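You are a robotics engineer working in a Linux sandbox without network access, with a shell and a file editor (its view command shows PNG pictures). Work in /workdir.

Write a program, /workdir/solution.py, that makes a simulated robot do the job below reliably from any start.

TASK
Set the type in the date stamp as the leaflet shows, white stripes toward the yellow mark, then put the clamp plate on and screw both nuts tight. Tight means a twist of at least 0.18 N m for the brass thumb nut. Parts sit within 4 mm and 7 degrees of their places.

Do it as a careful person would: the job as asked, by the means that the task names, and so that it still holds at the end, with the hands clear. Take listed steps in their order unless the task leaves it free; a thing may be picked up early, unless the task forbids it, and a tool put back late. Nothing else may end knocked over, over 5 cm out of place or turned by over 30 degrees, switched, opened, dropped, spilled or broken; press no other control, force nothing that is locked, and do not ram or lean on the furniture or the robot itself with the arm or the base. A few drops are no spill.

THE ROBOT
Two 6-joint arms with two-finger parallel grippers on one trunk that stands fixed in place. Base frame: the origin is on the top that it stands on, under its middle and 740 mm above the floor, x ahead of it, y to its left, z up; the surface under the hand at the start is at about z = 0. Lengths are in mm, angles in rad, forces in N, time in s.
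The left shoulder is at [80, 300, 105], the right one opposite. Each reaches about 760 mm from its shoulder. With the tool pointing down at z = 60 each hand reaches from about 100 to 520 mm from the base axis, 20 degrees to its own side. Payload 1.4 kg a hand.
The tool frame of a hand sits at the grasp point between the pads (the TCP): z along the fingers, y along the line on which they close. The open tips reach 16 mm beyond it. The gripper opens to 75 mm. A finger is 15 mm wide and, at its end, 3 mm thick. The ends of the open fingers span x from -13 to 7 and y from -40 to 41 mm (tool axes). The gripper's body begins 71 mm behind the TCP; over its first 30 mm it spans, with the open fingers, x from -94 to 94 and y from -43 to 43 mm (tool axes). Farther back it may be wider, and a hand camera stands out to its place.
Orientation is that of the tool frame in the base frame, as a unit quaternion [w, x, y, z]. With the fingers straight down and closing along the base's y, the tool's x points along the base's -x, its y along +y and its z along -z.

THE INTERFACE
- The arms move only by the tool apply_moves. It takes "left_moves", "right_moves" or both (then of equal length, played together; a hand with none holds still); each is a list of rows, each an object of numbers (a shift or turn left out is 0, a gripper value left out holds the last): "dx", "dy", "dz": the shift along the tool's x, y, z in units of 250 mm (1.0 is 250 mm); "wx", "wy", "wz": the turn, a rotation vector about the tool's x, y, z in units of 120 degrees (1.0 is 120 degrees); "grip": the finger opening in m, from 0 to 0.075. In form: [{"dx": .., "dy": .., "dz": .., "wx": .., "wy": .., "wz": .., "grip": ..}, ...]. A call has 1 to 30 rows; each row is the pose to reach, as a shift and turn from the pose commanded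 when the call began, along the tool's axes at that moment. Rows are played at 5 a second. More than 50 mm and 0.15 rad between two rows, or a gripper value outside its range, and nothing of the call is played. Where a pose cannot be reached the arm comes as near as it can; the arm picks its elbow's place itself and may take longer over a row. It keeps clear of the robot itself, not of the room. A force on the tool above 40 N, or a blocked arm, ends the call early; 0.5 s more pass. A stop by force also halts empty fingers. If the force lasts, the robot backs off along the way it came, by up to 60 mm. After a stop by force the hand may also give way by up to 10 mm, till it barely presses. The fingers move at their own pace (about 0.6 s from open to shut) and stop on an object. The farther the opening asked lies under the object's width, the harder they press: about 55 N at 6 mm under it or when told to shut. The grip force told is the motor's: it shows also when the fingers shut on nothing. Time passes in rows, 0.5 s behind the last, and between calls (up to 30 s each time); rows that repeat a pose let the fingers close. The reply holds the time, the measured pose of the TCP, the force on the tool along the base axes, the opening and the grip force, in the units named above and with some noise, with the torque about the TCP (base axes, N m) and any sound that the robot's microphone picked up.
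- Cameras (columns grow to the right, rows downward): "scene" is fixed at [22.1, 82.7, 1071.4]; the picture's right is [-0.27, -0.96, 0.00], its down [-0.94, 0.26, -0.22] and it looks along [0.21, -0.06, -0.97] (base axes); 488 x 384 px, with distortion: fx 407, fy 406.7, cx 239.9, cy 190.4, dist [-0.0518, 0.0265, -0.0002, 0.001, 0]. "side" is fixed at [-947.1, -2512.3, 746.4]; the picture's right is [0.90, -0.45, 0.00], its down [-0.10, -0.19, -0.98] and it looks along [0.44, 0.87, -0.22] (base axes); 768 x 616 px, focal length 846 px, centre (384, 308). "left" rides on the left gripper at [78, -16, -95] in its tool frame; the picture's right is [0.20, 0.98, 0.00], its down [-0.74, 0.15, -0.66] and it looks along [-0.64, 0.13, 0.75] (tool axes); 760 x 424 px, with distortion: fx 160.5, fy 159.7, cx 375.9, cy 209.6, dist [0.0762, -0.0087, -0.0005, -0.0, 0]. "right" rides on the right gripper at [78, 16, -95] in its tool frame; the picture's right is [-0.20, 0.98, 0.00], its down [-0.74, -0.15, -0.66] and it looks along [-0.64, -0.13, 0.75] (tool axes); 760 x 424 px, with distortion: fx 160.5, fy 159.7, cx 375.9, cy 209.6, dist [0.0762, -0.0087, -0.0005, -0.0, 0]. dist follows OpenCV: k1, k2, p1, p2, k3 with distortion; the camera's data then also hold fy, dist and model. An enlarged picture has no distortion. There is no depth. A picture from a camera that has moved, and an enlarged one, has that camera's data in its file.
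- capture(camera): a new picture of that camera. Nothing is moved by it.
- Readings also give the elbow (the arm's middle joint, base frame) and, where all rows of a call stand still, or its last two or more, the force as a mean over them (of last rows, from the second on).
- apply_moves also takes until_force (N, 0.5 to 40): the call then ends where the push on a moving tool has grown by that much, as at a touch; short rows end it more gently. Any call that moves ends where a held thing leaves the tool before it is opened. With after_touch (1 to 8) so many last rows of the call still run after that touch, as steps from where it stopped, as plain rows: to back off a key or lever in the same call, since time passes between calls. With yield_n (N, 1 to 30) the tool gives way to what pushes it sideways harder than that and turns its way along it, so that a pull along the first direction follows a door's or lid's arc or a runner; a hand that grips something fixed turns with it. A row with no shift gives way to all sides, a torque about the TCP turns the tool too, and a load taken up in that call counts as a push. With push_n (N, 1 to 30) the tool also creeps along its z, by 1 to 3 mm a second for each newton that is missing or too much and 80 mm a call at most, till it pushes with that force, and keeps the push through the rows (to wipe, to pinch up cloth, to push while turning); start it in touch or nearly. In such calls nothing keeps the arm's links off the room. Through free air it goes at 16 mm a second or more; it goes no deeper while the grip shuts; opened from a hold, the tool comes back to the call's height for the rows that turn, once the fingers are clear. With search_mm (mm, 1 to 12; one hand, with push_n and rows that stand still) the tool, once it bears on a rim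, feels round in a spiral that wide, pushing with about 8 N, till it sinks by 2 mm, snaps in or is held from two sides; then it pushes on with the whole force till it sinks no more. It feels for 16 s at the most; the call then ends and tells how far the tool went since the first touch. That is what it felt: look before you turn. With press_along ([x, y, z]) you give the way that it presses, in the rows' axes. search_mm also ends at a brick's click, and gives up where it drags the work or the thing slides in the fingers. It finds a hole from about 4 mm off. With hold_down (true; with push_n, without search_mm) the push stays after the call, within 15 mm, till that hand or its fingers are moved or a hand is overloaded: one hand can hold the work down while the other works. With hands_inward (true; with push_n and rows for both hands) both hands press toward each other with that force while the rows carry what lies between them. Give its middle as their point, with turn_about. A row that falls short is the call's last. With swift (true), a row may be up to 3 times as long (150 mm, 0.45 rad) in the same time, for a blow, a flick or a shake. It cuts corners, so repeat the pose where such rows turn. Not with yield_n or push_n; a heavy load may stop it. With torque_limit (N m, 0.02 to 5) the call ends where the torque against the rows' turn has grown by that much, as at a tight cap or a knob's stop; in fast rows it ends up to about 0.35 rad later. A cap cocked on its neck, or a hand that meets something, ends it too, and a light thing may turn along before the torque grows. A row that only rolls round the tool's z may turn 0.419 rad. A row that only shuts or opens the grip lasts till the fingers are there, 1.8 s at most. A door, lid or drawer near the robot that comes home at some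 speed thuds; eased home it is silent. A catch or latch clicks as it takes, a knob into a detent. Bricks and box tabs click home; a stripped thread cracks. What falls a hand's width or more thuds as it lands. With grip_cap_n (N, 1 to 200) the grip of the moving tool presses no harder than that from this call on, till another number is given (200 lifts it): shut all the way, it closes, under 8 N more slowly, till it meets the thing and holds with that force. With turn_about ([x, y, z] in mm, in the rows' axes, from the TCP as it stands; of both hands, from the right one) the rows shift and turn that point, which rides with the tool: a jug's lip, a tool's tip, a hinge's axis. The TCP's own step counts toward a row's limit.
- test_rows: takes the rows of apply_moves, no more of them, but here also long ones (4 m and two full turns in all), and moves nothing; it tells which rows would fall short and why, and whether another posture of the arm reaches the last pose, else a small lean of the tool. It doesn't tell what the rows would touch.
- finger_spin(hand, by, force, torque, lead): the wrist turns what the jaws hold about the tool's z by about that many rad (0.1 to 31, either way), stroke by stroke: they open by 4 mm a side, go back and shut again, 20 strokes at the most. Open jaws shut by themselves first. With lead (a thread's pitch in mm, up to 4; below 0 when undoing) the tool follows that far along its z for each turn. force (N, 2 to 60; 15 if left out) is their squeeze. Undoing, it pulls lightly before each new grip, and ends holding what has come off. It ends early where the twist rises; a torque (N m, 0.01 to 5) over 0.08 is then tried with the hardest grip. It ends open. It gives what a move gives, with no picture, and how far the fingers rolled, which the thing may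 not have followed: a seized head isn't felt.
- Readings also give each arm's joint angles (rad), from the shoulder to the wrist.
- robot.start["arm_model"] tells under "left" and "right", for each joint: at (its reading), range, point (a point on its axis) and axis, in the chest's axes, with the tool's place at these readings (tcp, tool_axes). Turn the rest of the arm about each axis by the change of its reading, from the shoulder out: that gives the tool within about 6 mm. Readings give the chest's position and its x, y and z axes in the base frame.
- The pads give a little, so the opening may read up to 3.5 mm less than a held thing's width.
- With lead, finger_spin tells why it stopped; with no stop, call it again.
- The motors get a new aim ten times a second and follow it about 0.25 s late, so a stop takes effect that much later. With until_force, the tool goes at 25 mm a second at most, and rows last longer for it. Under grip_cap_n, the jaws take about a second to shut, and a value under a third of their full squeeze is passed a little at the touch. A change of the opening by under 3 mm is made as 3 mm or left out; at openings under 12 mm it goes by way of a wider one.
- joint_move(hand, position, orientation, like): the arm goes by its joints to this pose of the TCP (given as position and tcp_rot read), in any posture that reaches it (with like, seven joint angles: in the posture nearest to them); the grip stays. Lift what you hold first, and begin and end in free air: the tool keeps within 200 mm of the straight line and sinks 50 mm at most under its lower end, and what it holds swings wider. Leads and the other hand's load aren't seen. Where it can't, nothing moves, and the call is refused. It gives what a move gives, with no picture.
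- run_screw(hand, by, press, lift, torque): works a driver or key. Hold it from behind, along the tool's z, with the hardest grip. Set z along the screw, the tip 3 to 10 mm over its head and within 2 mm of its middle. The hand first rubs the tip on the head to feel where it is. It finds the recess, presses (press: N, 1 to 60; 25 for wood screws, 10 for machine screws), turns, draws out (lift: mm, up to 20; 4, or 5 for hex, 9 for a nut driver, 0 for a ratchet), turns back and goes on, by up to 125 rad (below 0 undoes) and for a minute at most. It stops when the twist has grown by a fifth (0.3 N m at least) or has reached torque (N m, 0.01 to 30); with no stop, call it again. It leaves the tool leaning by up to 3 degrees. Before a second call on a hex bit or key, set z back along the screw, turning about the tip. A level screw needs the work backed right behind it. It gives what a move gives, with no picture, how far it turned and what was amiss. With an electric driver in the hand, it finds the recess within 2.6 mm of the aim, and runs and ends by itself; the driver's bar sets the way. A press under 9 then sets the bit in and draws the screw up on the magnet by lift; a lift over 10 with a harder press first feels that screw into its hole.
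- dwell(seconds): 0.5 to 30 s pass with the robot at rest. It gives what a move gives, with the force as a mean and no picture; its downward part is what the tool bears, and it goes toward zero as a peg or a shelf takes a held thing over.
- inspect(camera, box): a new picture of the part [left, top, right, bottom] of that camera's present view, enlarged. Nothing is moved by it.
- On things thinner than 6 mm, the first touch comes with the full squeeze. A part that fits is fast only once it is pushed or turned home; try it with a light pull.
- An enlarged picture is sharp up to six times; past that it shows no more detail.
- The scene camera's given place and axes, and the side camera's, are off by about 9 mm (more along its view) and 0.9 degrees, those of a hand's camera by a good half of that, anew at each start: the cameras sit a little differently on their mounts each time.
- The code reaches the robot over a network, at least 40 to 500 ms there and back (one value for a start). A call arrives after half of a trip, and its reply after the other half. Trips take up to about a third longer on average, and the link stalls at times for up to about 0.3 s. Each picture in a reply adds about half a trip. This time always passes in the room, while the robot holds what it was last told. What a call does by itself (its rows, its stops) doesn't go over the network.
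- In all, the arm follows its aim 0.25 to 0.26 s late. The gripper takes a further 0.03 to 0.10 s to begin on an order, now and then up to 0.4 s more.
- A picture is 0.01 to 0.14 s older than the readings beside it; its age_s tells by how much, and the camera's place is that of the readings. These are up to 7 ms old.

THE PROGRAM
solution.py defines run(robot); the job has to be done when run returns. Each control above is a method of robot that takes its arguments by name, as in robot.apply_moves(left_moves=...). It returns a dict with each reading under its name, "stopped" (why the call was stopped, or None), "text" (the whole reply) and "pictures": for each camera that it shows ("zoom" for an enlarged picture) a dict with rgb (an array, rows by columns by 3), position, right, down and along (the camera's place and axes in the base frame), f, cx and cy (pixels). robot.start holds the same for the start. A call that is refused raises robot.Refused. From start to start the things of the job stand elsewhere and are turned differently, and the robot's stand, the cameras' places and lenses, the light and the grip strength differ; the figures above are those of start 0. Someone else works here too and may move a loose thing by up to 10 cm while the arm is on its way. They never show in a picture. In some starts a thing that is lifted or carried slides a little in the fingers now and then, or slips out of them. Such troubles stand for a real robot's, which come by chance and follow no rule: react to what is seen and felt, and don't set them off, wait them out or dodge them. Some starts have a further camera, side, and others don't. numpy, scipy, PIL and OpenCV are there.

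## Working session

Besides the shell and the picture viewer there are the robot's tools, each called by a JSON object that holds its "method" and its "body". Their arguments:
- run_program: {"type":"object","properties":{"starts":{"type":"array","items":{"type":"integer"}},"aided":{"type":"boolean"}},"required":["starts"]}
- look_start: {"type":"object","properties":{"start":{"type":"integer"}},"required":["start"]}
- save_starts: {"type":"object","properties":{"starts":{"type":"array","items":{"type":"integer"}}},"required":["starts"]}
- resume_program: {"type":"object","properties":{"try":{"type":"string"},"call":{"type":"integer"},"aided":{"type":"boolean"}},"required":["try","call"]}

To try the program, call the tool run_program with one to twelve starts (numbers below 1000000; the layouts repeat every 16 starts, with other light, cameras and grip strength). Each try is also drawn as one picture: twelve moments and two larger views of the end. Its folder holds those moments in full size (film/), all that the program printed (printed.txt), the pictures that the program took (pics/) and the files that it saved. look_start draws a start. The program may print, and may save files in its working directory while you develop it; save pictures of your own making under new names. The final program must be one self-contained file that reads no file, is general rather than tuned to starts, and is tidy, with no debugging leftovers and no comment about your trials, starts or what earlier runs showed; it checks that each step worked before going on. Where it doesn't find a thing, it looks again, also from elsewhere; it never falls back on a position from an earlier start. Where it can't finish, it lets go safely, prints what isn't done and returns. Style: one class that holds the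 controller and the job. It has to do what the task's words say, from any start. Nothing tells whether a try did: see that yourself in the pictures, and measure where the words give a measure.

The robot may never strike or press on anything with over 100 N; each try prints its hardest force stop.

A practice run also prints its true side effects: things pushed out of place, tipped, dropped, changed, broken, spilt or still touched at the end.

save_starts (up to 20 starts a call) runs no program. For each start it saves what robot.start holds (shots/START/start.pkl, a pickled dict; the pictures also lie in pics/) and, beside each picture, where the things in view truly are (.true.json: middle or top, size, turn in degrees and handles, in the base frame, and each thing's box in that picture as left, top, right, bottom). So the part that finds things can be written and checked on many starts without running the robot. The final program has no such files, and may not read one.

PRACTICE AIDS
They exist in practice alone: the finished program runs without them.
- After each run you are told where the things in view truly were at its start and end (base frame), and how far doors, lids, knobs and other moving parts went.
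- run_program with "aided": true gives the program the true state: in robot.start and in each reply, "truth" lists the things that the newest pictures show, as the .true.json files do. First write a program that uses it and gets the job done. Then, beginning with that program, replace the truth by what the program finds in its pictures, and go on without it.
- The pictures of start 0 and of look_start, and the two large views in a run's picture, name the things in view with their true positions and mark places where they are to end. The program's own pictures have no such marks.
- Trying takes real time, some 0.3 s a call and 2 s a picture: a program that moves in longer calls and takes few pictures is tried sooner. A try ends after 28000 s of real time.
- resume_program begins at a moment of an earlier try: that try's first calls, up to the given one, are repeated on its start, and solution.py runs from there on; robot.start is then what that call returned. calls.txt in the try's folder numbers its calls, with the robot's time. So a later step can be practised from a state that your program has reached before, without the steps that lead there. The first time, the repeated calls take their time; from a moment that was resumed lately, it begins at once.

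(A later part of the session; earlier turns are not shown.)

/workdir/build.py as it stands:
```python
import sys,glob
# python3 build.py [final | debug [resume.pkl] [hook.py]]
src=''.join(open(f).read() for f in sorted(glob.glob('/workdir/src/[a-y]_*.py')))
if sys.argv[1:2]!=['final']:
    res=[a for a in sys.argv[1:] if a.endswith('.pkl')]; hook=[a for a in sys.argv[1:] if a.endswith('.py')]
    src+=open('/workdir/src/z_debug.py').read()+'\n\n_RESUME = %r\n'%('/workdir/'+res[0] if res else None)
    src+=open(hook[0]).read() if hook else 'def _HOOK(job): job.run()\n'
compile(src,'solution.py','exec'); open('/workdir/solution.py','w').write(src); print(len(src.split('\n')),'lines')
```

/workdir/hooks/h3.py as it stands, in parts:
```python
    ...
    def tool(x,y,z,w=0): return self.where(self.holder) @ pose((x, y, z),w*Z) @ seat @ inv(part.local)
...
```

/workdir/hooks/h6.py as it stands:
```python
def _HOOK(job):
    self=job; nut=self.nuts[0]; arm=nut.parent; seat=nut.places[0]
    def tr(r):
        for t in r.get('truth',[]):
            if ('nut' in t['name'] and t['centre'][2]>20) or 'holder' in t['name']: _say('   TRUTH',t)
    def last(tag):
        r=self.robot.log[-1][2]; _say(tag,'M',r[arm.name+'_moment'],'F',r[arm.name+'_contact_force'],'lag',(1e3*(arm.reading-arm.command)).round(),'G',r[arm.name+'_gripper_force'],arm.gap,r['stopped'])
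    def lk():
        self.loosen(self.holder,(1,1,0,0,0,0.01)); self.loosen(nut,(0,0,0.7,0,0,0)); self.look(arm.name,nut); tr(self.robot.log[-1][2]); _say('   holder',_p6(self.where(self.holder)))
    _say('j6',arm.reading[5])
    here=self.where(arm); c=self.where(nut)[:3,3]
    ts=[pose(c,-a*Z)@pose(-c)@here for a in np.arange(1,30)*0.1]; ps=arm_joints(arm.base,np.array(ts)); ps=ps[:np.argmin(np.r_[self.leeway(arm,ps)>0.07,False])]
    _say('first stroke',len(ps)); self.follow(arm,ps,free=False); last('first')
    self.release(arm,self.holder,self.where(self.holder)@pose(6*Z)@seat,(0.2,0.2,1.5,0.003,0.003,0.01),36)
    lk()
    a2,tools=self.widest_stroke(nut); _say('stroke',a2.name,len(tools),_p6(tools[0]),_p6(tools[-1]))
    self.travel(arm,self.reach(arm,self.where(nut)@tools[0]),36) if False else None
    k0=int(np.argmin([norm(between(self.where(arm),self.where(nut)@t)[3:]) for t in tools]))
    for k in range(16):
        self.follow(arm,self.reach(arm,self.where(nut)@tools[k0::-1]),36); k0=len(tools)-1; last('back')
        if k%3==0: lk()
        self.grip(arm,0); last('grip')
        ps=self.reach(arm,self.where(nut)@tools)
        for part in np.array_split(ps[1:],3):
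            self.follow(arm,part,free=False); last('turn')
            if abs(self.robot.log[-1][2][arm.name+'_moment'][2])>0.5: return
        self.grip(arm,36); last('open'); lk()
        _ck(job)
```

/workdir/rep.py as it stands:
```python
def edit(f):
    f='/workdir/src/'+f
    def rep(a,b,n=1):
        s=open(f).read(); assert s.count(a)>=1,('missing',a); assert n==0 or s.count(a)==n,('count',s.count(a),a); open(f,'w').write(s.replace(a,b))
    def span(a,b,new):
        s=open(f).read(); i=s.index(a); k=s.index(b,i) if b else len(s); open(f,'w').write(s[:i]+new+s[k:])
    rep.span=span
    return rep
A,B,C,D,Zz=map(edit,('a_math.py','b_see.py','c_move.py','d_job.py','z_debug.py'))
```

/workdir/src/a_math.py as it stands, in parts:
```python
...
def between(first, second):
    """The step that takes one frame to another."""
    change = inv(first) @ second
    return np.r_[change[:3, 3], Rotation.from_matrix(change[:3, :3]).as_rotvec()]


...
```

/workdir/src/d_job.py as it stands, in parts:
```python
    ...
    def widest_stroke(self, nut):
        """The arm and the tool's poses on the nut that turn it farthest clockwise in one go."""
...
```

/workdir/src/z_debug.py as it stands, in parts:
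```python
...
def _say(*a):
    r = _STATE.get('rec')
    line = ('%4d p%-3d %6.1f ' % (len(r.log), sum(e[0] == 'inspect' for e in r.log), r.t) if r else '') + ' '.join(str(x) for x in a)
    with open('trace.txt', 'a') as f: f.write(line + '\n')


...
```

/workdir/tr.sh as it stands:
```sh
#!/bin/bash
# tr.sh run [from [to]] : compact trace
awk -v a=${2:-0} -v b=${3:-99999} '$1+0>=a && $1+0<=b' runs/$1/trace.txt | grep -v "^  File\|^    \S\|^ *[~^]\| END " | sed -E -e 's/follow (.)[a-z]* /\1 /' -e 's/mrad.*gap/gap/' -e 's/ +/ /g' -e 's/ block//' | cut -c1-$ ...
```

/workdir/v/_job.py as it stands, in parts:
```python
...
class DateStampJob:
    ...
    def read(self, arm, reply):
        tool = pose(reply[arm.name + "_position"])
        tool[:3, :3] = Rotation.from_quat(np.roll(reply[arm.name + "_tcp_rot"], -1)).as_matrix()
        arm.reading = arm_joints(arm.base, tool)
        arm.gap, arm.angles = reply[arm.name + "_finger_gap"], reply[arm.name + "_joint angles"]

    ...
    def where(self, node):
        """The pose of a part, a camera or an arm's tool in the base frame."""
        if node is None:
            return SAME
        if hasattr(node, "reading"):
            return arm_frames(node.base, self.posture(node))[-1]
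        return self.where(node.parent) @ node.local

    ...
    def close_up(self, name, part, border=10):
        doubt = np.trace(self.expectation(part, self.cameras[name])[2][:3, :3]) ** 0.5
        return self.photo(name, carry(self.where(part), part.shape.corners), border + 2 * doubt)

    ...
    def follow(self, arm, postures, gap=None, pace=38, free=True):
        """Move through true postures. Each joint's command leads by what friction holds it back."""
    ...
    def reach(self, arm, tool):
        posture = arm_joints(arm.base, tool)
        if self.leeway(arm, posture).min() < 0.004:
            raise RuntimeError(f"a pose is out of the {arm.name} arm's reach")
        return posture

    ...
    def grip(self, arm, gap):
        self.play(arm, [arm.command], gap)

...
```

View /workdir/runs/020_start0/film.png

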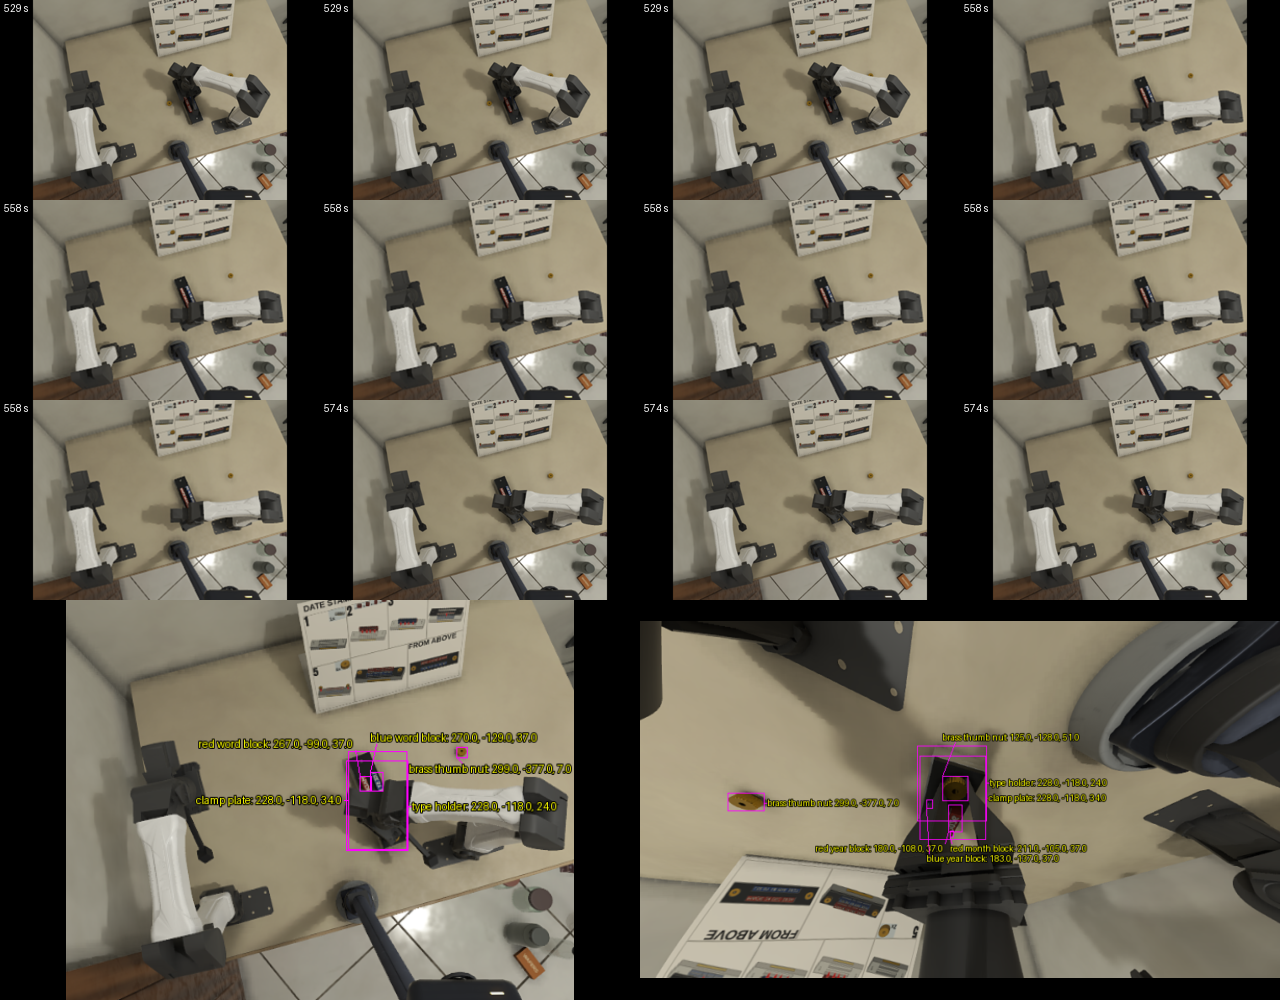

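```bash
cd /workdir && python3 - <<'E'
from rep import *
D("def widest_stroke(self, nut):","def widest_stroke(self, nut, preferred):")
D("merit = min(lengths[first], 40) * grasp.tool[2, 2] ** 2","merit = lengths[first] * grasp.tool[2, 2] ** 4 * (1 + (arm is preferred))")
E
sed -i 's/self.widest_stroke(nut)/self.widest_stroke(nut,arm)/' hooks/h6.py; python3 build.py debug runs/019_start0/ck_453.pkl hooks/h6.py
```

```text
1682 lines
```

{"method": "resume_program", "body": {"try": "019_start0", "call": 453, "aided": true}}

```text
start 0: the program ran to its end; ended at 800 s after 76 calls; force stops 0; side effects: stamp nut0 is still touched; picture: runs/021_start0/film.png
truly, at the start (base frame, mm): type holder middle [228.0, -118.0, 24.0], turned 6.0 degrees; red word block middle [346.0, 195.0, 17.0], turned -168.0 degrees; red day block middle [154.0, -296.0, 17.0], turned -116.0 degrees; red month block middle [467.0, 222.0, 17.0], turned -11.0 degrees; red year block middle [442.0, -394.0, 17.0], turned 132.0 degrees; blue word block middle [388.0, -358.0, 17.0], turned 81.0 degrees; blue day block middle [137.0, -32.0, 17.0], turned 34.0 degrees; blue month block middle [208.0, -363.0, 17.0], turned -119.0 degrees; blue year block middle [339.0, 28.0, 17.0], turned -135.0 degrees; clamp plate middle [427.0, -133.0, 4.0], turned -85.0 degrees; brass thumb nut middle [239.0, -22.0, 7.0], turned 37.0 degrees; brass thumb nut middle [299.0, -377.0, 7.0], turned 62.0 degrees; date stamp leaflet middle [603.0, -245.0, 133.0], turned -89.0 degrees
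truly, at the end (base frame, mm): type holder middle [228.0, -117.0, 24.0], turned 5.0 degrees; red word block middle [267.0, -99.0, 37.0], turned 5.0 degrees; red month block middle [211.0, -104.0, 37.0], turned 5.0 degrees; red year block middle [179.0, -107.0, 37.0], turned 5.0 degrees; blue word block middle [270.0, -128.0, 37.0], turned 5.0 degrees; blue month block middle [214.0, -134.0, 37.0], turned 5.0 degrees; blue year block middle [182.0, -137.0, 37.0], turned 5.0 degrees; clamp plate middle [228.0, -117.0, 34.0], turned -175.0 degrees; brass thumb nut middle [124.0, -126.0, 45.0], turned -67.0 degrees; brass thumb nut middle [299.0, -377.0, 7.0], turned 62.0 degrees
sim 800 s, wall 319 s, 76 calls
```

```bash
cd /workdir && W=200 ./tr.sh 021_start0 | grep -v " r \[\| look \| grip right" | sed -e "s/'size.*'yaw'//" -e "s/'name': //; s/'centre': //; s/, 'tilt.*//"
```

```text
 0 p0 0.0 j6 -0.4003087068983903
 0 p0 0.0 first stroke 27
 2 p0 566.1 first M [-0.29, 0.19, 0.08] F [3.4, 2.1, -1.0] lag [-1. 13. -5. -9. 3. 0.] G 54.3 24.4 None
 4 p1 567.7 fit nut 1 right sup 0.85 share 1.00 surp 1.4 [ 0.1 -0. -2.3 0.2 -0.1 -0. ]
 4 p1 567.7 TRUTH {'type holder', [228.0, -118.0, 24.0], : 5.0
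 4 p1 567.7 TRUTH {'brass thumb nut', [125.0, -128.0, 51.0], : -169.0
 4 p1 567.7 holder [ 229.6 -112. 1.8 0.1 0.5 7.6]
 4 p1 567.7 stroke right 55 [ -2.4 -0.6 19.7 -176. -23.2 -18.5] [ 0.6 -2.4 19.7 -103.6 -135. -10.9]
 7 p1 581.6 back M [-0.01, -0.07, -0.06] F [-1.4, 1.5, 1.3] lag [ 6. 15. -12. 1. -5. 11.] G 0.1 36.4 None
 8 p2 581.6 fit nut 1 right sup 0.76 share 1.00 surp 0.2 [-0.1 0.7 -0.2 0.1 -0.1 -0. ]
 8 p2 581.6 TRUTH {'type holder', [228.0, -118.0, 24.0], : 5.0
 8 p2 581.6 TRUTH {'brass thumb nut', [125.0, -128.0, 51.0], : -169.0
 8 p2 581.6 holder [ 229.5 -111.8 1.8 0.1 0.4 7.5]
 9 p2 583.3 grip M [-0.09, 0.03, -0.03] F [-1.9, 1.0, 2.2] lag [ 6. 11. -9. 5. -8. 8.] G 55.1 24.4 None
 10 p2 587.7 turn M [-0.02, -0.1, 0.09] F [-1.0, -3.6, 0.3] lag [ 7. -3. 4. 2. -7. -8.] G 55.3 24.4 None
 11 p2 592.1 turn M [-0.09, 0.03, 0.13] F [1.3, 2.2, 0.2] lag [ 8. 15. -12. 10. -10. -10.] G 55.0 24.4 None
 12 p2 596.5 turn M [-0.12, 0.04, 0.07] F [2.8, 1.7, 1.8] lag [ 3. 9. -4. 2. 2. -0.] G 54.9 24.1 None
 13 p2 597.7 open M [0.0, 0.04, 0.03] F [1.1, 0.9, 1.2] lag [ 2. 10. -5. 2. 2. -1.] G 0.0 36.4 None
 14 p3 597.7 fit nut 1 right sup 0.66 share 1.00 surp 0.8 [-0.7 0.7 -1.2 -0. 0.2 -0.2]
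 14 p3 597.7 TRUTH {'type holder', [228.0, -118.0, 24.0], : 5.0
 14 p3 597.7 TRUTH {'brass thumb nut', [125.0, -127.0, 50.0], : -81.0
 14 p3 597.7 holder [ 229.3 -111.4 1.7 0.2 0.4 7.3]
 17 p3 611.6 back M [-0.01, -0.04, -0.01] F [-2.7, 1.1, 1.8] lag [ 9. 15. -15. 4. -7. 13.] G 0.0 36.4 None
 18 p3 612.8 grip M [-0.14, 0.0, 0.0] F [-1.0, 2.1, 3.2] lag [ 6. 5. -9. 8. -7. 5.] G 54.7 24.1 None
 19 p3 617.2 turn M [-0.14, 0.12, 0.11] F [-0.6, -3.6, 0.1] lag [ 10. -10. 6. -1. -10. -13.] G 54.6 24.1 None
 20 p3 621.7 turn M [0.03, 0.09, 0.07] F [3.3, 1.8, 0.4] lag [ 9. 9. -13. 8. -14. -6.] G 55.0 24.1 None
 21 p3 626.1 turn M [-0.03, -0.02, 0.08] F [3.0, -1.0, 2.2] lag [-2. 10. -9. 6. -1. -7.] G 55.0 24.1 None
 22 p3 627.2 open M [-0.05, -0.01, 0.03] F [0.0, -1.7, 0.7] lag [ 7. 0. -5. 4. -2. 4.] G 0.0 36.1 None
 23 p4 627.2 fit nut 1 right sup 0.79 share 1.00 surp 0.4 [-0.3 0.1 -0.6 -0.1 0. -0.1]
 23 p4 627.2 TRUTH {'type holder', [228.0, -118.0, 24.0], : 5.0
 23 p4 627.2 TRUTH {'brass thumb nut', [125.0, -127.0, 49.0], : 7.0
 23 p4 627.2 holder [ 229.2 -111.3 1.7 0.2 0.5 7.2]
 26 p4 641.3 back M [-0.03, -0.05, -0.04] F [-2.0, 0.4, 1.0] lag [ 4. 10. -9. 3. -7. 7.] G 0.1 36.1 None
 27 p4 642.5 grip M [-0.06, 0.03, -0.01] F [-0.6, 1.6, 1.9] lag [ 5. 9. -9. 4. -7. 8.] G 55.0 24.1 None
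 28 p4 646.9 turn M [0.01, -0.03, 0.01] F [-2.7, 0.8, 3.9] lag [ 5. -4. 5. -1. -8. -15.] G 55.0 24.1 None
 29 p4 651.3 turn M [-0.02, 0.13, 0.12] F [3.0, 3.5, 0.9] lag [ 9. 12. -12. 5. -12. -11.] G 55.5 24.1 None
 30 p4 655.7 turn M [0.07, 0.07, 0.13] F [3.5, 0.0, 1.1] lag [ 5. 8. -5. -2. -1. 3.] G 55.9 24.1 None
 31 p4 656.9 open M [0.07, -0.04, 0.03] F [1.3, -0.9, 0.5] lag [ 6. 8. -5. -2. -1. 2.] G 0.0 36.1 None
 32 p5 656.9 fit nut 1 right sup 0.79 share 1.00 surp 0.7 [-0.3 0.1 -0.8 -0. 0.1 -0.1]
 32 p5 656.9 TRUTH {'type holder', [228.0, -117.0, 24.0], : 5.0
 32 p5 656.9 TRUTH {'brass thumb nut', [124.0, -127.0, 48.0], : 96.0
 32 p5 656.9 holder [ 229.1 -111.2 1.7 0.2 0.5 7.1]
 35 p5 670.8 back M [0.02, -0.04, -0.02] F [-1.0, 1.3, 1.4] lag [ 9. 2. -7. 1. -7. 13.] G 0.0 36.1 None
 36 p6 670.8 fit nut 1 right sup 0.79 share 1.00 surp 0.2 [ 0.5 -0.1 -0.5 -0. -0.1 -0.1]
 36 p6 670.8 TRUTH {'type holder', [228.0, -117.0, 24.0], : 5.0
 36 p6 670.8 TRUTH {'brass thumb nut', [124.0, -127.0, 48.0], : 96.0
 36 p6 670.8 holder [ 229.4 -111.1 1.7 0.2 0.4 7.1]
 37 p6 672.4 grip M [0.07, -0.12, 0.0] F [-3.2, -0.7, 0.8] lag [ 7. 3. -7. 2. -7. 11.] G 54.6 24.1 None
 38 p6 676.8 turn M [-0.09, 0.02, 0.11] F [-2.2, -3.9, -0.5] lag [ 11. -8. 8. -4. -10. -9.] G 54.8 24.1 None
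 39 p6 681.3 turn M [0.25, -0.08, 0.03] F [0.3, 0.8, -0.3] lag [ 10. 16. -14. 9. -14. -14.] G 55.3 24.1 None
 40 p6 685.7 turn M [-0.18, -0.05, 0.09] F [2.1, 1.0, -1.3] lag [-2. 9. -6. 5. -0. -9.] G 55.1 24.1 None
 41 p6 686.9 open M [-0.05, -0.02, 0.04] F [0.7, -0.9, 2.0] lag [ 2. 2. -4. 2. -1. 3.] G 0.1 36.1 None
 42 p7 686.9 fit nut 1 right sup 0.74 share 1.00 surp 0.9 [-1. -0.4 -1.7 -0.1 0.2 -0. ]
 42 p7 686.9 TRUTH {'type holder', [228.0, -117.0, 24.0], : 5.0
 42 p7 686.9 TRUTH {'brass thumb nut', [124.0, -127.0, 48.0], : -175.0
 42 p7 686.9 holder [ 229.1 -111. 1.7 0.2 0.5 7.1]
 45 p7 700.8 back M [-0.08, -0.02, -0.05] F [-1.2, 1.2, 1.4] lag [ 4. 13. -9. -1. -4. 8.] G 0.0 36.1 None
 46 p7 702.0 grip M [0.02, -0.01, -0.05] F [-1.0, 0.8, 2.2] lag [ 6. 13. -10. 3. -5. 12.] G 55.0 24.1 None
 47 p7 706.4 turn M [-0.07, 0.12, 0.05] F [0.7, -4.3, -1.3] lag [ 11. -2. 7. -5. -9. -13.] G 55.4 24.1 None
 48 p7 710.8 turn M [-0.02, 0.11, 0.15] F [3.1, 3.7, 1.8] lag [ 4. 12. -7. -2. -11. -8.] G 54.7 24.1 None
 49 p7 715.2 turn M [0.13, 0.13, 0.07] F [4.5, -0.3, 0.0] lag [ 7. 11. -5. -2. -8. 7.] G 55.0 24.1 None
 50 p7 716.4 open M [-0.02, -0.03, 0.02] F [1.5, 0.0, 0.7] lag [ 6. 0. -3. -4. -6. 8.] G 0.0 36.1 None
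 51 p8 716.4 fit nut 1 right sup 0.80 share 1.00 surp 0.7 [-0.2 0.3 -0.8 -0. 0.1 -0.1]
 51 p8 716.4 TRUTH {'type holder', [228.0, -117.0, 24.0], : 5.0
 51 p8 716.4 TRUTH {'brass thumb nut', [124.0, -127.0, 47.0], : -85.0
 51 p8 716.4 holder [ 229.1 -110.8 1.7 0.2 0.5 6.9]
 54 p8 730.3 back M [0.01, -0.07, -0.06] F [-2.0, 0.4, 1.1] lag [ 5. 14. -10. -1. -4. 6.] G 0.1 36.1 None
 55 p8 731.5 grip M [-0.02, -0.03, -0.03] F [-0.8, 0.8, 2.5] lag [ 7. 14. -9. 1. -6. 8.] G 55.0 24.1 None
 56 p8 735.9 turn M [-0.15, 0.15, 0.11] F [-0.6, -1.1, -1.0] lag [ 9. -4. 9. -8. -9. -10.] G 55.0 24.1 None
 57 p8 740.3 turn M [0.23, -0.07, 0.11] F [1.2, 1.5, -0.4] lag [ 6. 15. -10. 1. -11. -15.] G 54.7 24.1 None
 58 p8 744.7 turn M [-0.14, -0.01, 0.06] F [2.5, -0.2, -0.5] lag [ -1. 13. -5. -4. -3. -10.] G 55.2 24.1 None
 59 p8 745.9 open M [0.02, -0.04, 0.03] F [2.5, -0.2, 0.4] lag [ 4. 14. -6. -4. -3. -1.] G 0.1 36.1 None
 60 p9 745.9 fit nut 1 right sup 0.78 share 1.00 surp 0.4 [ 0.1 -0.2 -0.6 -0. 0. 0. ]
 60 p9 745.9 TRUTH {'type holder', [228.0, -117.0, 24.0], : 5.0
 60 p9 745.9 TRUTH {'brass thumb nut', [124.0, -127.0, 46.0], : 5.0
 60 p9 745.9 holder [ 229.3 -110.8 1.7 0.2 0.5 7. ]
 63 p9 759.7 back M [-0.02, -0.05, -0.04] F [-0.7, 1.7, 1.7] lag [ 6. 9. -12. 7. -5. 12.] G 0.1 36.1 None
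 64 p10 759.7 fit nut 1 right sup 0.81 share 1.00 surp 0.2 [ 0.2 -0.7 -0.8 -0.1 -0.1 0. ]
 64 p10 759.7 TRUTH {'type holder', [228.0, -117.0, 24.0], : 5.0
 64 p10 759.7 TRUTH {'brass thumb nut', [124.0, -127.0, 46.0], : 5.0
 64 p10 759.7 holder [ 229.4 -110.9 1.7 0.2 0.5 7. ]
 65 p10 761.4 grip M [-0.12, -0.06, -0.01] F [-1.1, 1.8, 2.0] lag [ 9. 4. -10. 5. -5. 8.] G 55.1 24.1 None
 66 p10 765.8 turn M [-0.17, 0.11, 0.1] F [-1.3, -2.8, -1.4] lag [ 10. -9. 8. -5. -5. -11.] G 55.1 24.1 None
 67 p10 770.2 turn M [0.1, -0.04, 0.12] F [2.0, 2.4, 1.5] lag [ 9. 9. -10. 3. -12. -13.] G 55.1 24.1 None
 68 p10 774.7 turn M [0.26, 0.01, 0.08] F [3.1, -0.7, 1.9] lag [ 3. 7. -6. 2. -4. -1.] G 55.1 24.1 None
 69 p10 775.9 open M [-0.04, 0.0, 0.05] F [1.3, 0.0, 1.6] lag [ 2. 1. -3. 0. -3. -1.] G 0.1 36.1 None
 70 p11 775.9 fit nut 1 right sup 0.76 share 1.00 surp 1.0 [-1.1 -0.6 -1.8 -0.2 0.2 0. ]
 70 p11 775.9 TRUTH {'type holder', [228.0, -117.0, 24.0], : 5.0
 70 p11 775.9 TRUTH {'brass thumb nut', [124.0, -127.0, 45.0], : 95.0
 70 p11 775.9 holder [ 229.1 -110.9 1.7 0.2 0.5 7. ]
 73 p11 789.8 back M [-0.06, -0.07, -0.08] F [-1.8, 3.0, 2.3] lag [ 4. 8. -9. 5. -3. 6.] G 0.0 36.1 None
 74 p11 790.9 grip M [0.09, -0.01, 0.02] F [-1.4, 2.2, 1.9] lag [ 5. 5. -8. -0. -4. 6.] G 55.1 24.1 None
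 75 p11 795.4 turn M [0.1, 0.05, 0.07] F [0.3, -3.3, -1.2] lag [ 9. -2. 5. -4. -8. -9.] G 54.5 24.1 None
 76 p11 799.8 turn M [0.01, -0.1, 0.59] F [2.2, 3.7, 2.5] lag [ 20. 7. -12. -9. -17. -57.] G 55.0 24.9 None
```

```bash
cd /workdir && ls runs/021_start0 | head -20; cat > hooks/h7.py <<'E'
def _HOOK(job):
    self=job; nut=self.nuts[0]; arm=self.arms[1]
    def last(tag):
        r=self.robot.log[-1][2]; _say(tag,'M',r[arm.name+'_moment'][2],'F',r[arm.name+'_contact_force'],'lag',(1e3*(arm.reading-arm.command)).round(),arm.gap,'yaw %.1f'%np.degrees(np.arctan2(*self.where(arm)[1::-1,1])),[(t['yaw'],t['centre'][2]) for t in r.get('truth',[]) if ('nut' in t['name'] and t['centre'][2]>20) or 'holder' in t['name']])
    a2,tools=self.widest_stroke(nut,arm)
    k0=int(np.argmin([norm(between(self.where(arm),self.where(nut)@t)[3:]) for t in tools]))
    self.follow(arm,self.reach(arm,self.where(nut)@tools[k0::-1]),36)
    self.grip(arm,0); self.close_up(arm.name,nut); last('grip')
    ps=self.reach(arm,self.where(nut)@tools)
    self.follow(arm,ps[1:24],free=False); last('turn')
    for k in list(range(24,40))+list(range(40,len(ps),3)):
        self.follow(arm,ps[k:k+1],free=False); self.close_up(arm.name,nut); last('step %d'%k)
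    self.grip(arm,36); self.close_up(arm.name,nut); last('open')
E
python3 build.py debug runs/021_start0/ck_523.pkl hooks/h7.py
```

```text
calls.txt
ck_467.pkl
ck_476.pkl
ck_485.pkl
ck_495.pkl
ck_504.pkl
ck_513.pkl
ck_523.pkl
film
film.png
log.pkl
pics
printed.txt
solution.py
trace.txt
1667 lines
```

{"method": "resume_program", "body": {"try": "021_start0", "call": 523, "aided": true}}

```text
start 0: the program ran to its end; ended at 791 s after 5 calls; force stops 0; side effects: stamp nut0 is still touched; picture: runs/022_start0/film.png
truly, at the start (base frame, mm): type holder middle [228.0, -118.0, 24.0], turned 6.0 degrees; red word block middle [346.0, 195.0, 17.0], turned -168.0 degrees; red day block middle [154.0, -296.0, 17.0], turned -116.0 degrees; red month block middle [467.0, 222.0, 17.0], turned -11.0 degrees; red year block middle [442.0, -394.0, 17.0], turned 132.0 degrees; blue word block middle [388.0, -358.0, 17.0], turned 81.0 degrees; blue day block middle [137.0, -32.0, 17.0], turned 34.0 degrees; blue month block middle [208.0, -363.0, 17.0], turned -119.0 degrees; blue year block middle [339.0, 28.0, 17.0], turned -135.0 degrees; clamp plate middle [427.0, -133.0, 4.0], turned -85.0 degrees; brass thumb nut middle [239.0, -22.0, 7.0], turned 37.0 degrees; brass thumb nut middle [299.0, -377.0, 7.0], turned 62.0 degrees; date stamp leaflet middle [603.0, -245.0, 133.0], turned -89.0 degrees
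truly, at the end (base frame, mm): type holder middle [228.0, -117.0, 24.0], turned 5.0 degrees; red word block middle [267.0, -99.0, 37.0], turned 5.0 degrees; red day block middle [235.0, -102.0, 37.0], turned 5.0 degrees; red month block middle [211.0, -104.0, 37.0], turned 5.0 degrees; red year block middle [179.0, -107.0, 37.0], turned 5.0 degrees; blue word block middle [270.0, -129.0, 37.0], turned 5.0 degrees; blue day block middle [238.0, -132.0, 37.0], turned 5.0 degrees; blue month block middle [214.0, -134.0, 37.0], turned 5.0 degrees; blue year block middle [182.0, -137.0, 37.0], turned 5.0 degrees; clamp plate middle [228.0, -117.0, 34.0], turned -175.0 degrees; brass thumb nut middle [124.0, -127.0, 45.0], turned 95.0 degrees; brass thumb nut middle [299.0, -377.0, 7.0], turned 62.0 degrees
    self.grip(arm,0); self.close_up(arm.name,nut); last('grip')
                                                   ~~~~^^^^^^^^
  File "solution.py", line 1657, in last
    r=self.robot.log[-1][2]; _say(tag,'M',r[arm.name+'_moment'][2],'F',r[arm.name+'_contact_force'],'lag',(1e3*(arm.reading-arm.command)).round(),arm.gap,'yaw %.1f'%np.degrees(np.arctan2(*self.where(arm)[1::-1,1])),[(t['yaw'],t['centre'][2]) for t in r.get('truth',[]) if ('nut' in t['name'] and t['centre'][2]>20) or 'holder' in t['name']])
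                                          ~^^^^^^^^^^^^^^^^^^^^
KeyError: 'right_moment'

sim 790 s, wall 15 s, 5 calls
```

```bash
cd /workdir && W=200 ./tr.sh 022_start0 | grep -v " r \[\| look \| grip right"
```

```text
 5 p1 790.5 Traceback (most recent call last):
KeyError: 'right_moment'

 5 p1 790.5 PRINT self.grip(arm,0); self.close_up(arm.name,nut); last('grip')
KeyError: 'right_moment'
```

```bash
cd /workdir && python3 - <<'E'
s=open('hooks/h7.py').read()
s=s.replace("r=self.robot.log[-1][2];","r=dict([e for e in self.robot.log if e[0]=='apply_moves'][-1][2],truth=self.robot.log[-1][2].get('truth',[]));")
open('hooks/h7.py','w').write(s)
E
python3 build.py debug runs/021_start0/ck_523.pkl hooks/h7.py
```

```text
1667 lines
```

{"method": "resume_program", "body": {"try": "021_start0", "call": 523, "aided": true}}

```text
start 0: the program ran to its end; ended at 831 s after 49 calls; force stops 0; side effects: none; picture: runs/023_start0/film.png
truly, at the start (base frame, mm): type holder middle [228.0, -118.0, 24.0], turned 6.0 degrees; red word block middle [346.0, 195.0, 17.0], turned -168.0 degrees; red day block middle [154.0, -296.0, 17.0], turned -116.0 degrees; red month block middle [467.0, 222.0, 17.0], turned -11.0 degrees; red year block middle [442.0, -394.0, 17.0], turned 132.0 degrees; blue word block middle [388.0, -358.0, 17.0], turned 81.0 degrees; blue day block middle [137.0, -32.0, 17.0], turned 34.0 degrees; blue month block middle [208.0, -363.0, 17.0], turned -119.0 degrees; blue year block middle [339.0, 28.0, 17.0], turned -135.0 degrees; clamp plate middle [427.0, -133.0, 4.0], turned -85.0 degrees; brass thumb nut middle [239.0, -22.0, 7.0], turned 37.0 degrees; brass thumb nut middle [299.0, -377.0, 7.0], turned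 62.0 degrees; date stamp leaflet middle [603.0, -245.0, 133.0], turned -89.0 degrees
truly, at the end (base frame, mm): type holder middle [229.0, -113.0, 24.0], turned 3.0 degrees; red word block middle [269.0, -96.0, 37.0], turned 3.0 degrees; red day block middle [236.0, -98.0, 37.0], turned 3.0 degrees; red month block middle [213.0, -99.0, 37.0], turned 3.0 degrees; red year block middle [181.0, -101.0, 37.0], turned 3.0 degrees; blue word block middle [270.0, -126.0, 37.0], turned 3.0 degrees; blue day block middle [238.0, -128.0, 37.0], turned 3.0 degrees; blue month block middle [214.0, -129.0, 37.0], turned 3.0 degrees; blue year block middle [182.0, -131.0, 37.0], turned 3.0 degrees; clamp plate middle [229.0, -114.0, 34.0], turned -177.0 degrees; brass thumb nut middle [125.0, -118.0, 45.0], turned -70.0 degrees; brass thumb nut middle [299.0, -377.0, 7.0], turned 62.0 degrees
sim 831 s, wall 112 s, 49 calls
```

```bash
cd /workdir && W=200 ./tr.sh 023_start0 | grep -v " r \[\| look \| grip right"
```

```text
 5 p1 790.6 grip M 0.0 F [-2.2, 1.9, 1.0] lag [ 9. 5. -7. -7. 2. 9.] 24.6 yaw -77.8 [(5.0, 24.0), (95.0, 45.0)]
 7 p1 797.2 turn M 0.13 F [0.5, -3.5, -0.9] lag [ 15. -3. 7. 9. -12. -16.] 24.6 yaw 168.2 [(5.0, 24.0), (-19.0, 45.0)]
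 9 p2 798.2 step 24 M 0.17 F [0.4, 1.5, -0.2] lag [ 11. 13. -9. 7. -9. -20.] 24.6 yaw 163.2 [(5.0, 24.0), (-24.0, 45.0)]
 11 p3 799.6 step 25 M 0.14 F [2.6, 3.2, 1.3] lag [ 13. 13. -10. 7. -9. -23.] 24.6 yaw 158.5 [(5.0, 24.0), (-29.0, 45.0)]
 13 p4 801.0 step 26 M 0.2 F [1.3, 3.2, 0.4] lag [ 13. 14. -11. 7. -9. -30.] 24.6 yaw 153.8 [(5.0, 24.0), (-34.0, 45.0)]
 15 p5 802.5 step 27 M 0.38 F [2.0, 5.5, 1.0] lag [ 13. 14. -10. 5. -9. -33.] 24.6 yaw 149.0 [(5.0, 24.0), (-38.0, 45.0)]
 17 p6 803.9 step 28 M 0.39 F [1.3, 2.5, -1.3] lag [ 16. 12. -8. -10. -11. -42.] 24.6 yaw 144.7 [(5.0, 24.0), (-43.0, 45.0)]
 19 p7 805.5 step 29 M 0.43 F [2.7, 2.0, 2.1] lag [ 17. 9. -7. -12. -11. -49.] 24.6 yaw 140.2 [(5.0, 24.0), (-47.0, 45.0)]
 21 p8 807.2 step 30 M 0.64 F [-0.2, 3.5, 0.1] lag [ 17. 10. -8. -13. -10. -58.] 24.6 yaw 135.7 [(5.0, 24.0), (-51.0, 45.0)]
 23 p9 808.8 step 31 M 0.64 F [2.0, 3.7, 1.6] lag [ 20. 8. -6. -17. -12. -65.] 24.6 yaw 131.3 [(5.0, 24.0), (-55.0, 45.0)]
 25 p10 810.4 step 32 M 0.67 F [0.3, 3.0, 0.2] lag [ 20. 11. -9. -18. -9. -71.] 24.6 yaw 126.6 [(5.0, 24.0), (-59.0, 45.0)]
 27 p11 812.0 step 33 M 0.6 F [0.4, 5.1, 0.9] lag [ 19. 9. -7. -23. -6. -57.] 24.9 yaw 120.8 [(4.0, 24.0), (-60.0, 45.0)]
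 29 p12 813.7 step 34 M 0.52 F [-1.1, 4.7, 2.5] lag [ 17. 14. -9. -19. -1. -49.] 24.6 yaw 115.2 [(4.0, 24.0), (-60.0, 45.0)]
 31 p13 815.3 step 35 M 0.36 F [1.8, 4.9, 0.9] lag [ 15. 12. -9. -21. 3. -35.] 24.4 yaw 109.3 [(4.0, 24.0), (-60.0, 45.0)]
 33 p14 816.9 step 36 M 0.49 F [1.6, 4.0, 1.6] lag [ 18. 15. -11. -22. -10. -49.] 24.1 yaw 105.2 [(4.0, 24.0), (-61.0, 45.0)]
 35 p15 818.5 step 37 M 0.8 F [0.4, 4.5, -1.4] lag [ 23. 15. -12. -27. -12. -73.] 24.4 yaw 102.0 [(4.0, 24.0), (-61.0, 45.0)]
 37 p16 820.1 step 38 M 0.82 F [0.9, 5.4, -0.3] lag [ 21. 8. -8. -31. -10. -80.] 24.4 yaw 97.2 [(4.0, 24.0), (-65.0, 45.0)]
 39 p17 821.9 step 39 M 0.91 F [1.7, 5.3, -0.1] lag [ 22. 11. -10. -32. -13. -77.] 24.6 yaw 92.1 [(4.0, 24.0), (-67.0, 45.0)]
 41 p18 823.5 step 40 M 0.64 F [0.3, 3.7, -0.9] lag [ 21. 10. -10. -36. -14. -67.] 24.9 yaw 86.5 [(3.0, 24.0), (-68.0, 45.0)]
 43 p19 825.3 step 43 M 0.47 F [3.5, 5.0, 1.6] lag [ 15. 11. -11. -32. -31. -37.] 24.1 yaw 69.4 [(3.0, 24.0), (-68.0, 45.0)]
 45 p20 827.1 step 46 M 0.71 F [1.4, 2.5, -1.4] lag [ 14. 16. -14. -34. -30. -66.] 24.4 yaw 56.0 [(3.0, 24.0), (-69.0, 45.0)]
 47 p21 829.0 step 49 M 0.51 F [3.0, -0.1, 0.5] lag [ -3. 16. -12. -22. -35. -46.] 23.5 yaw 39.3 [(3.0, 24.0), (-70.0, 45.0)]
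 49 p22 830.6 open M 0.06 F [2.0, 0.9, 1.5] lag [ -0. 0. -6. -10. -11. -5.] 35.6 yaw 37.2 [(3.0, 24.0), (-70.0, 45.0)]
```

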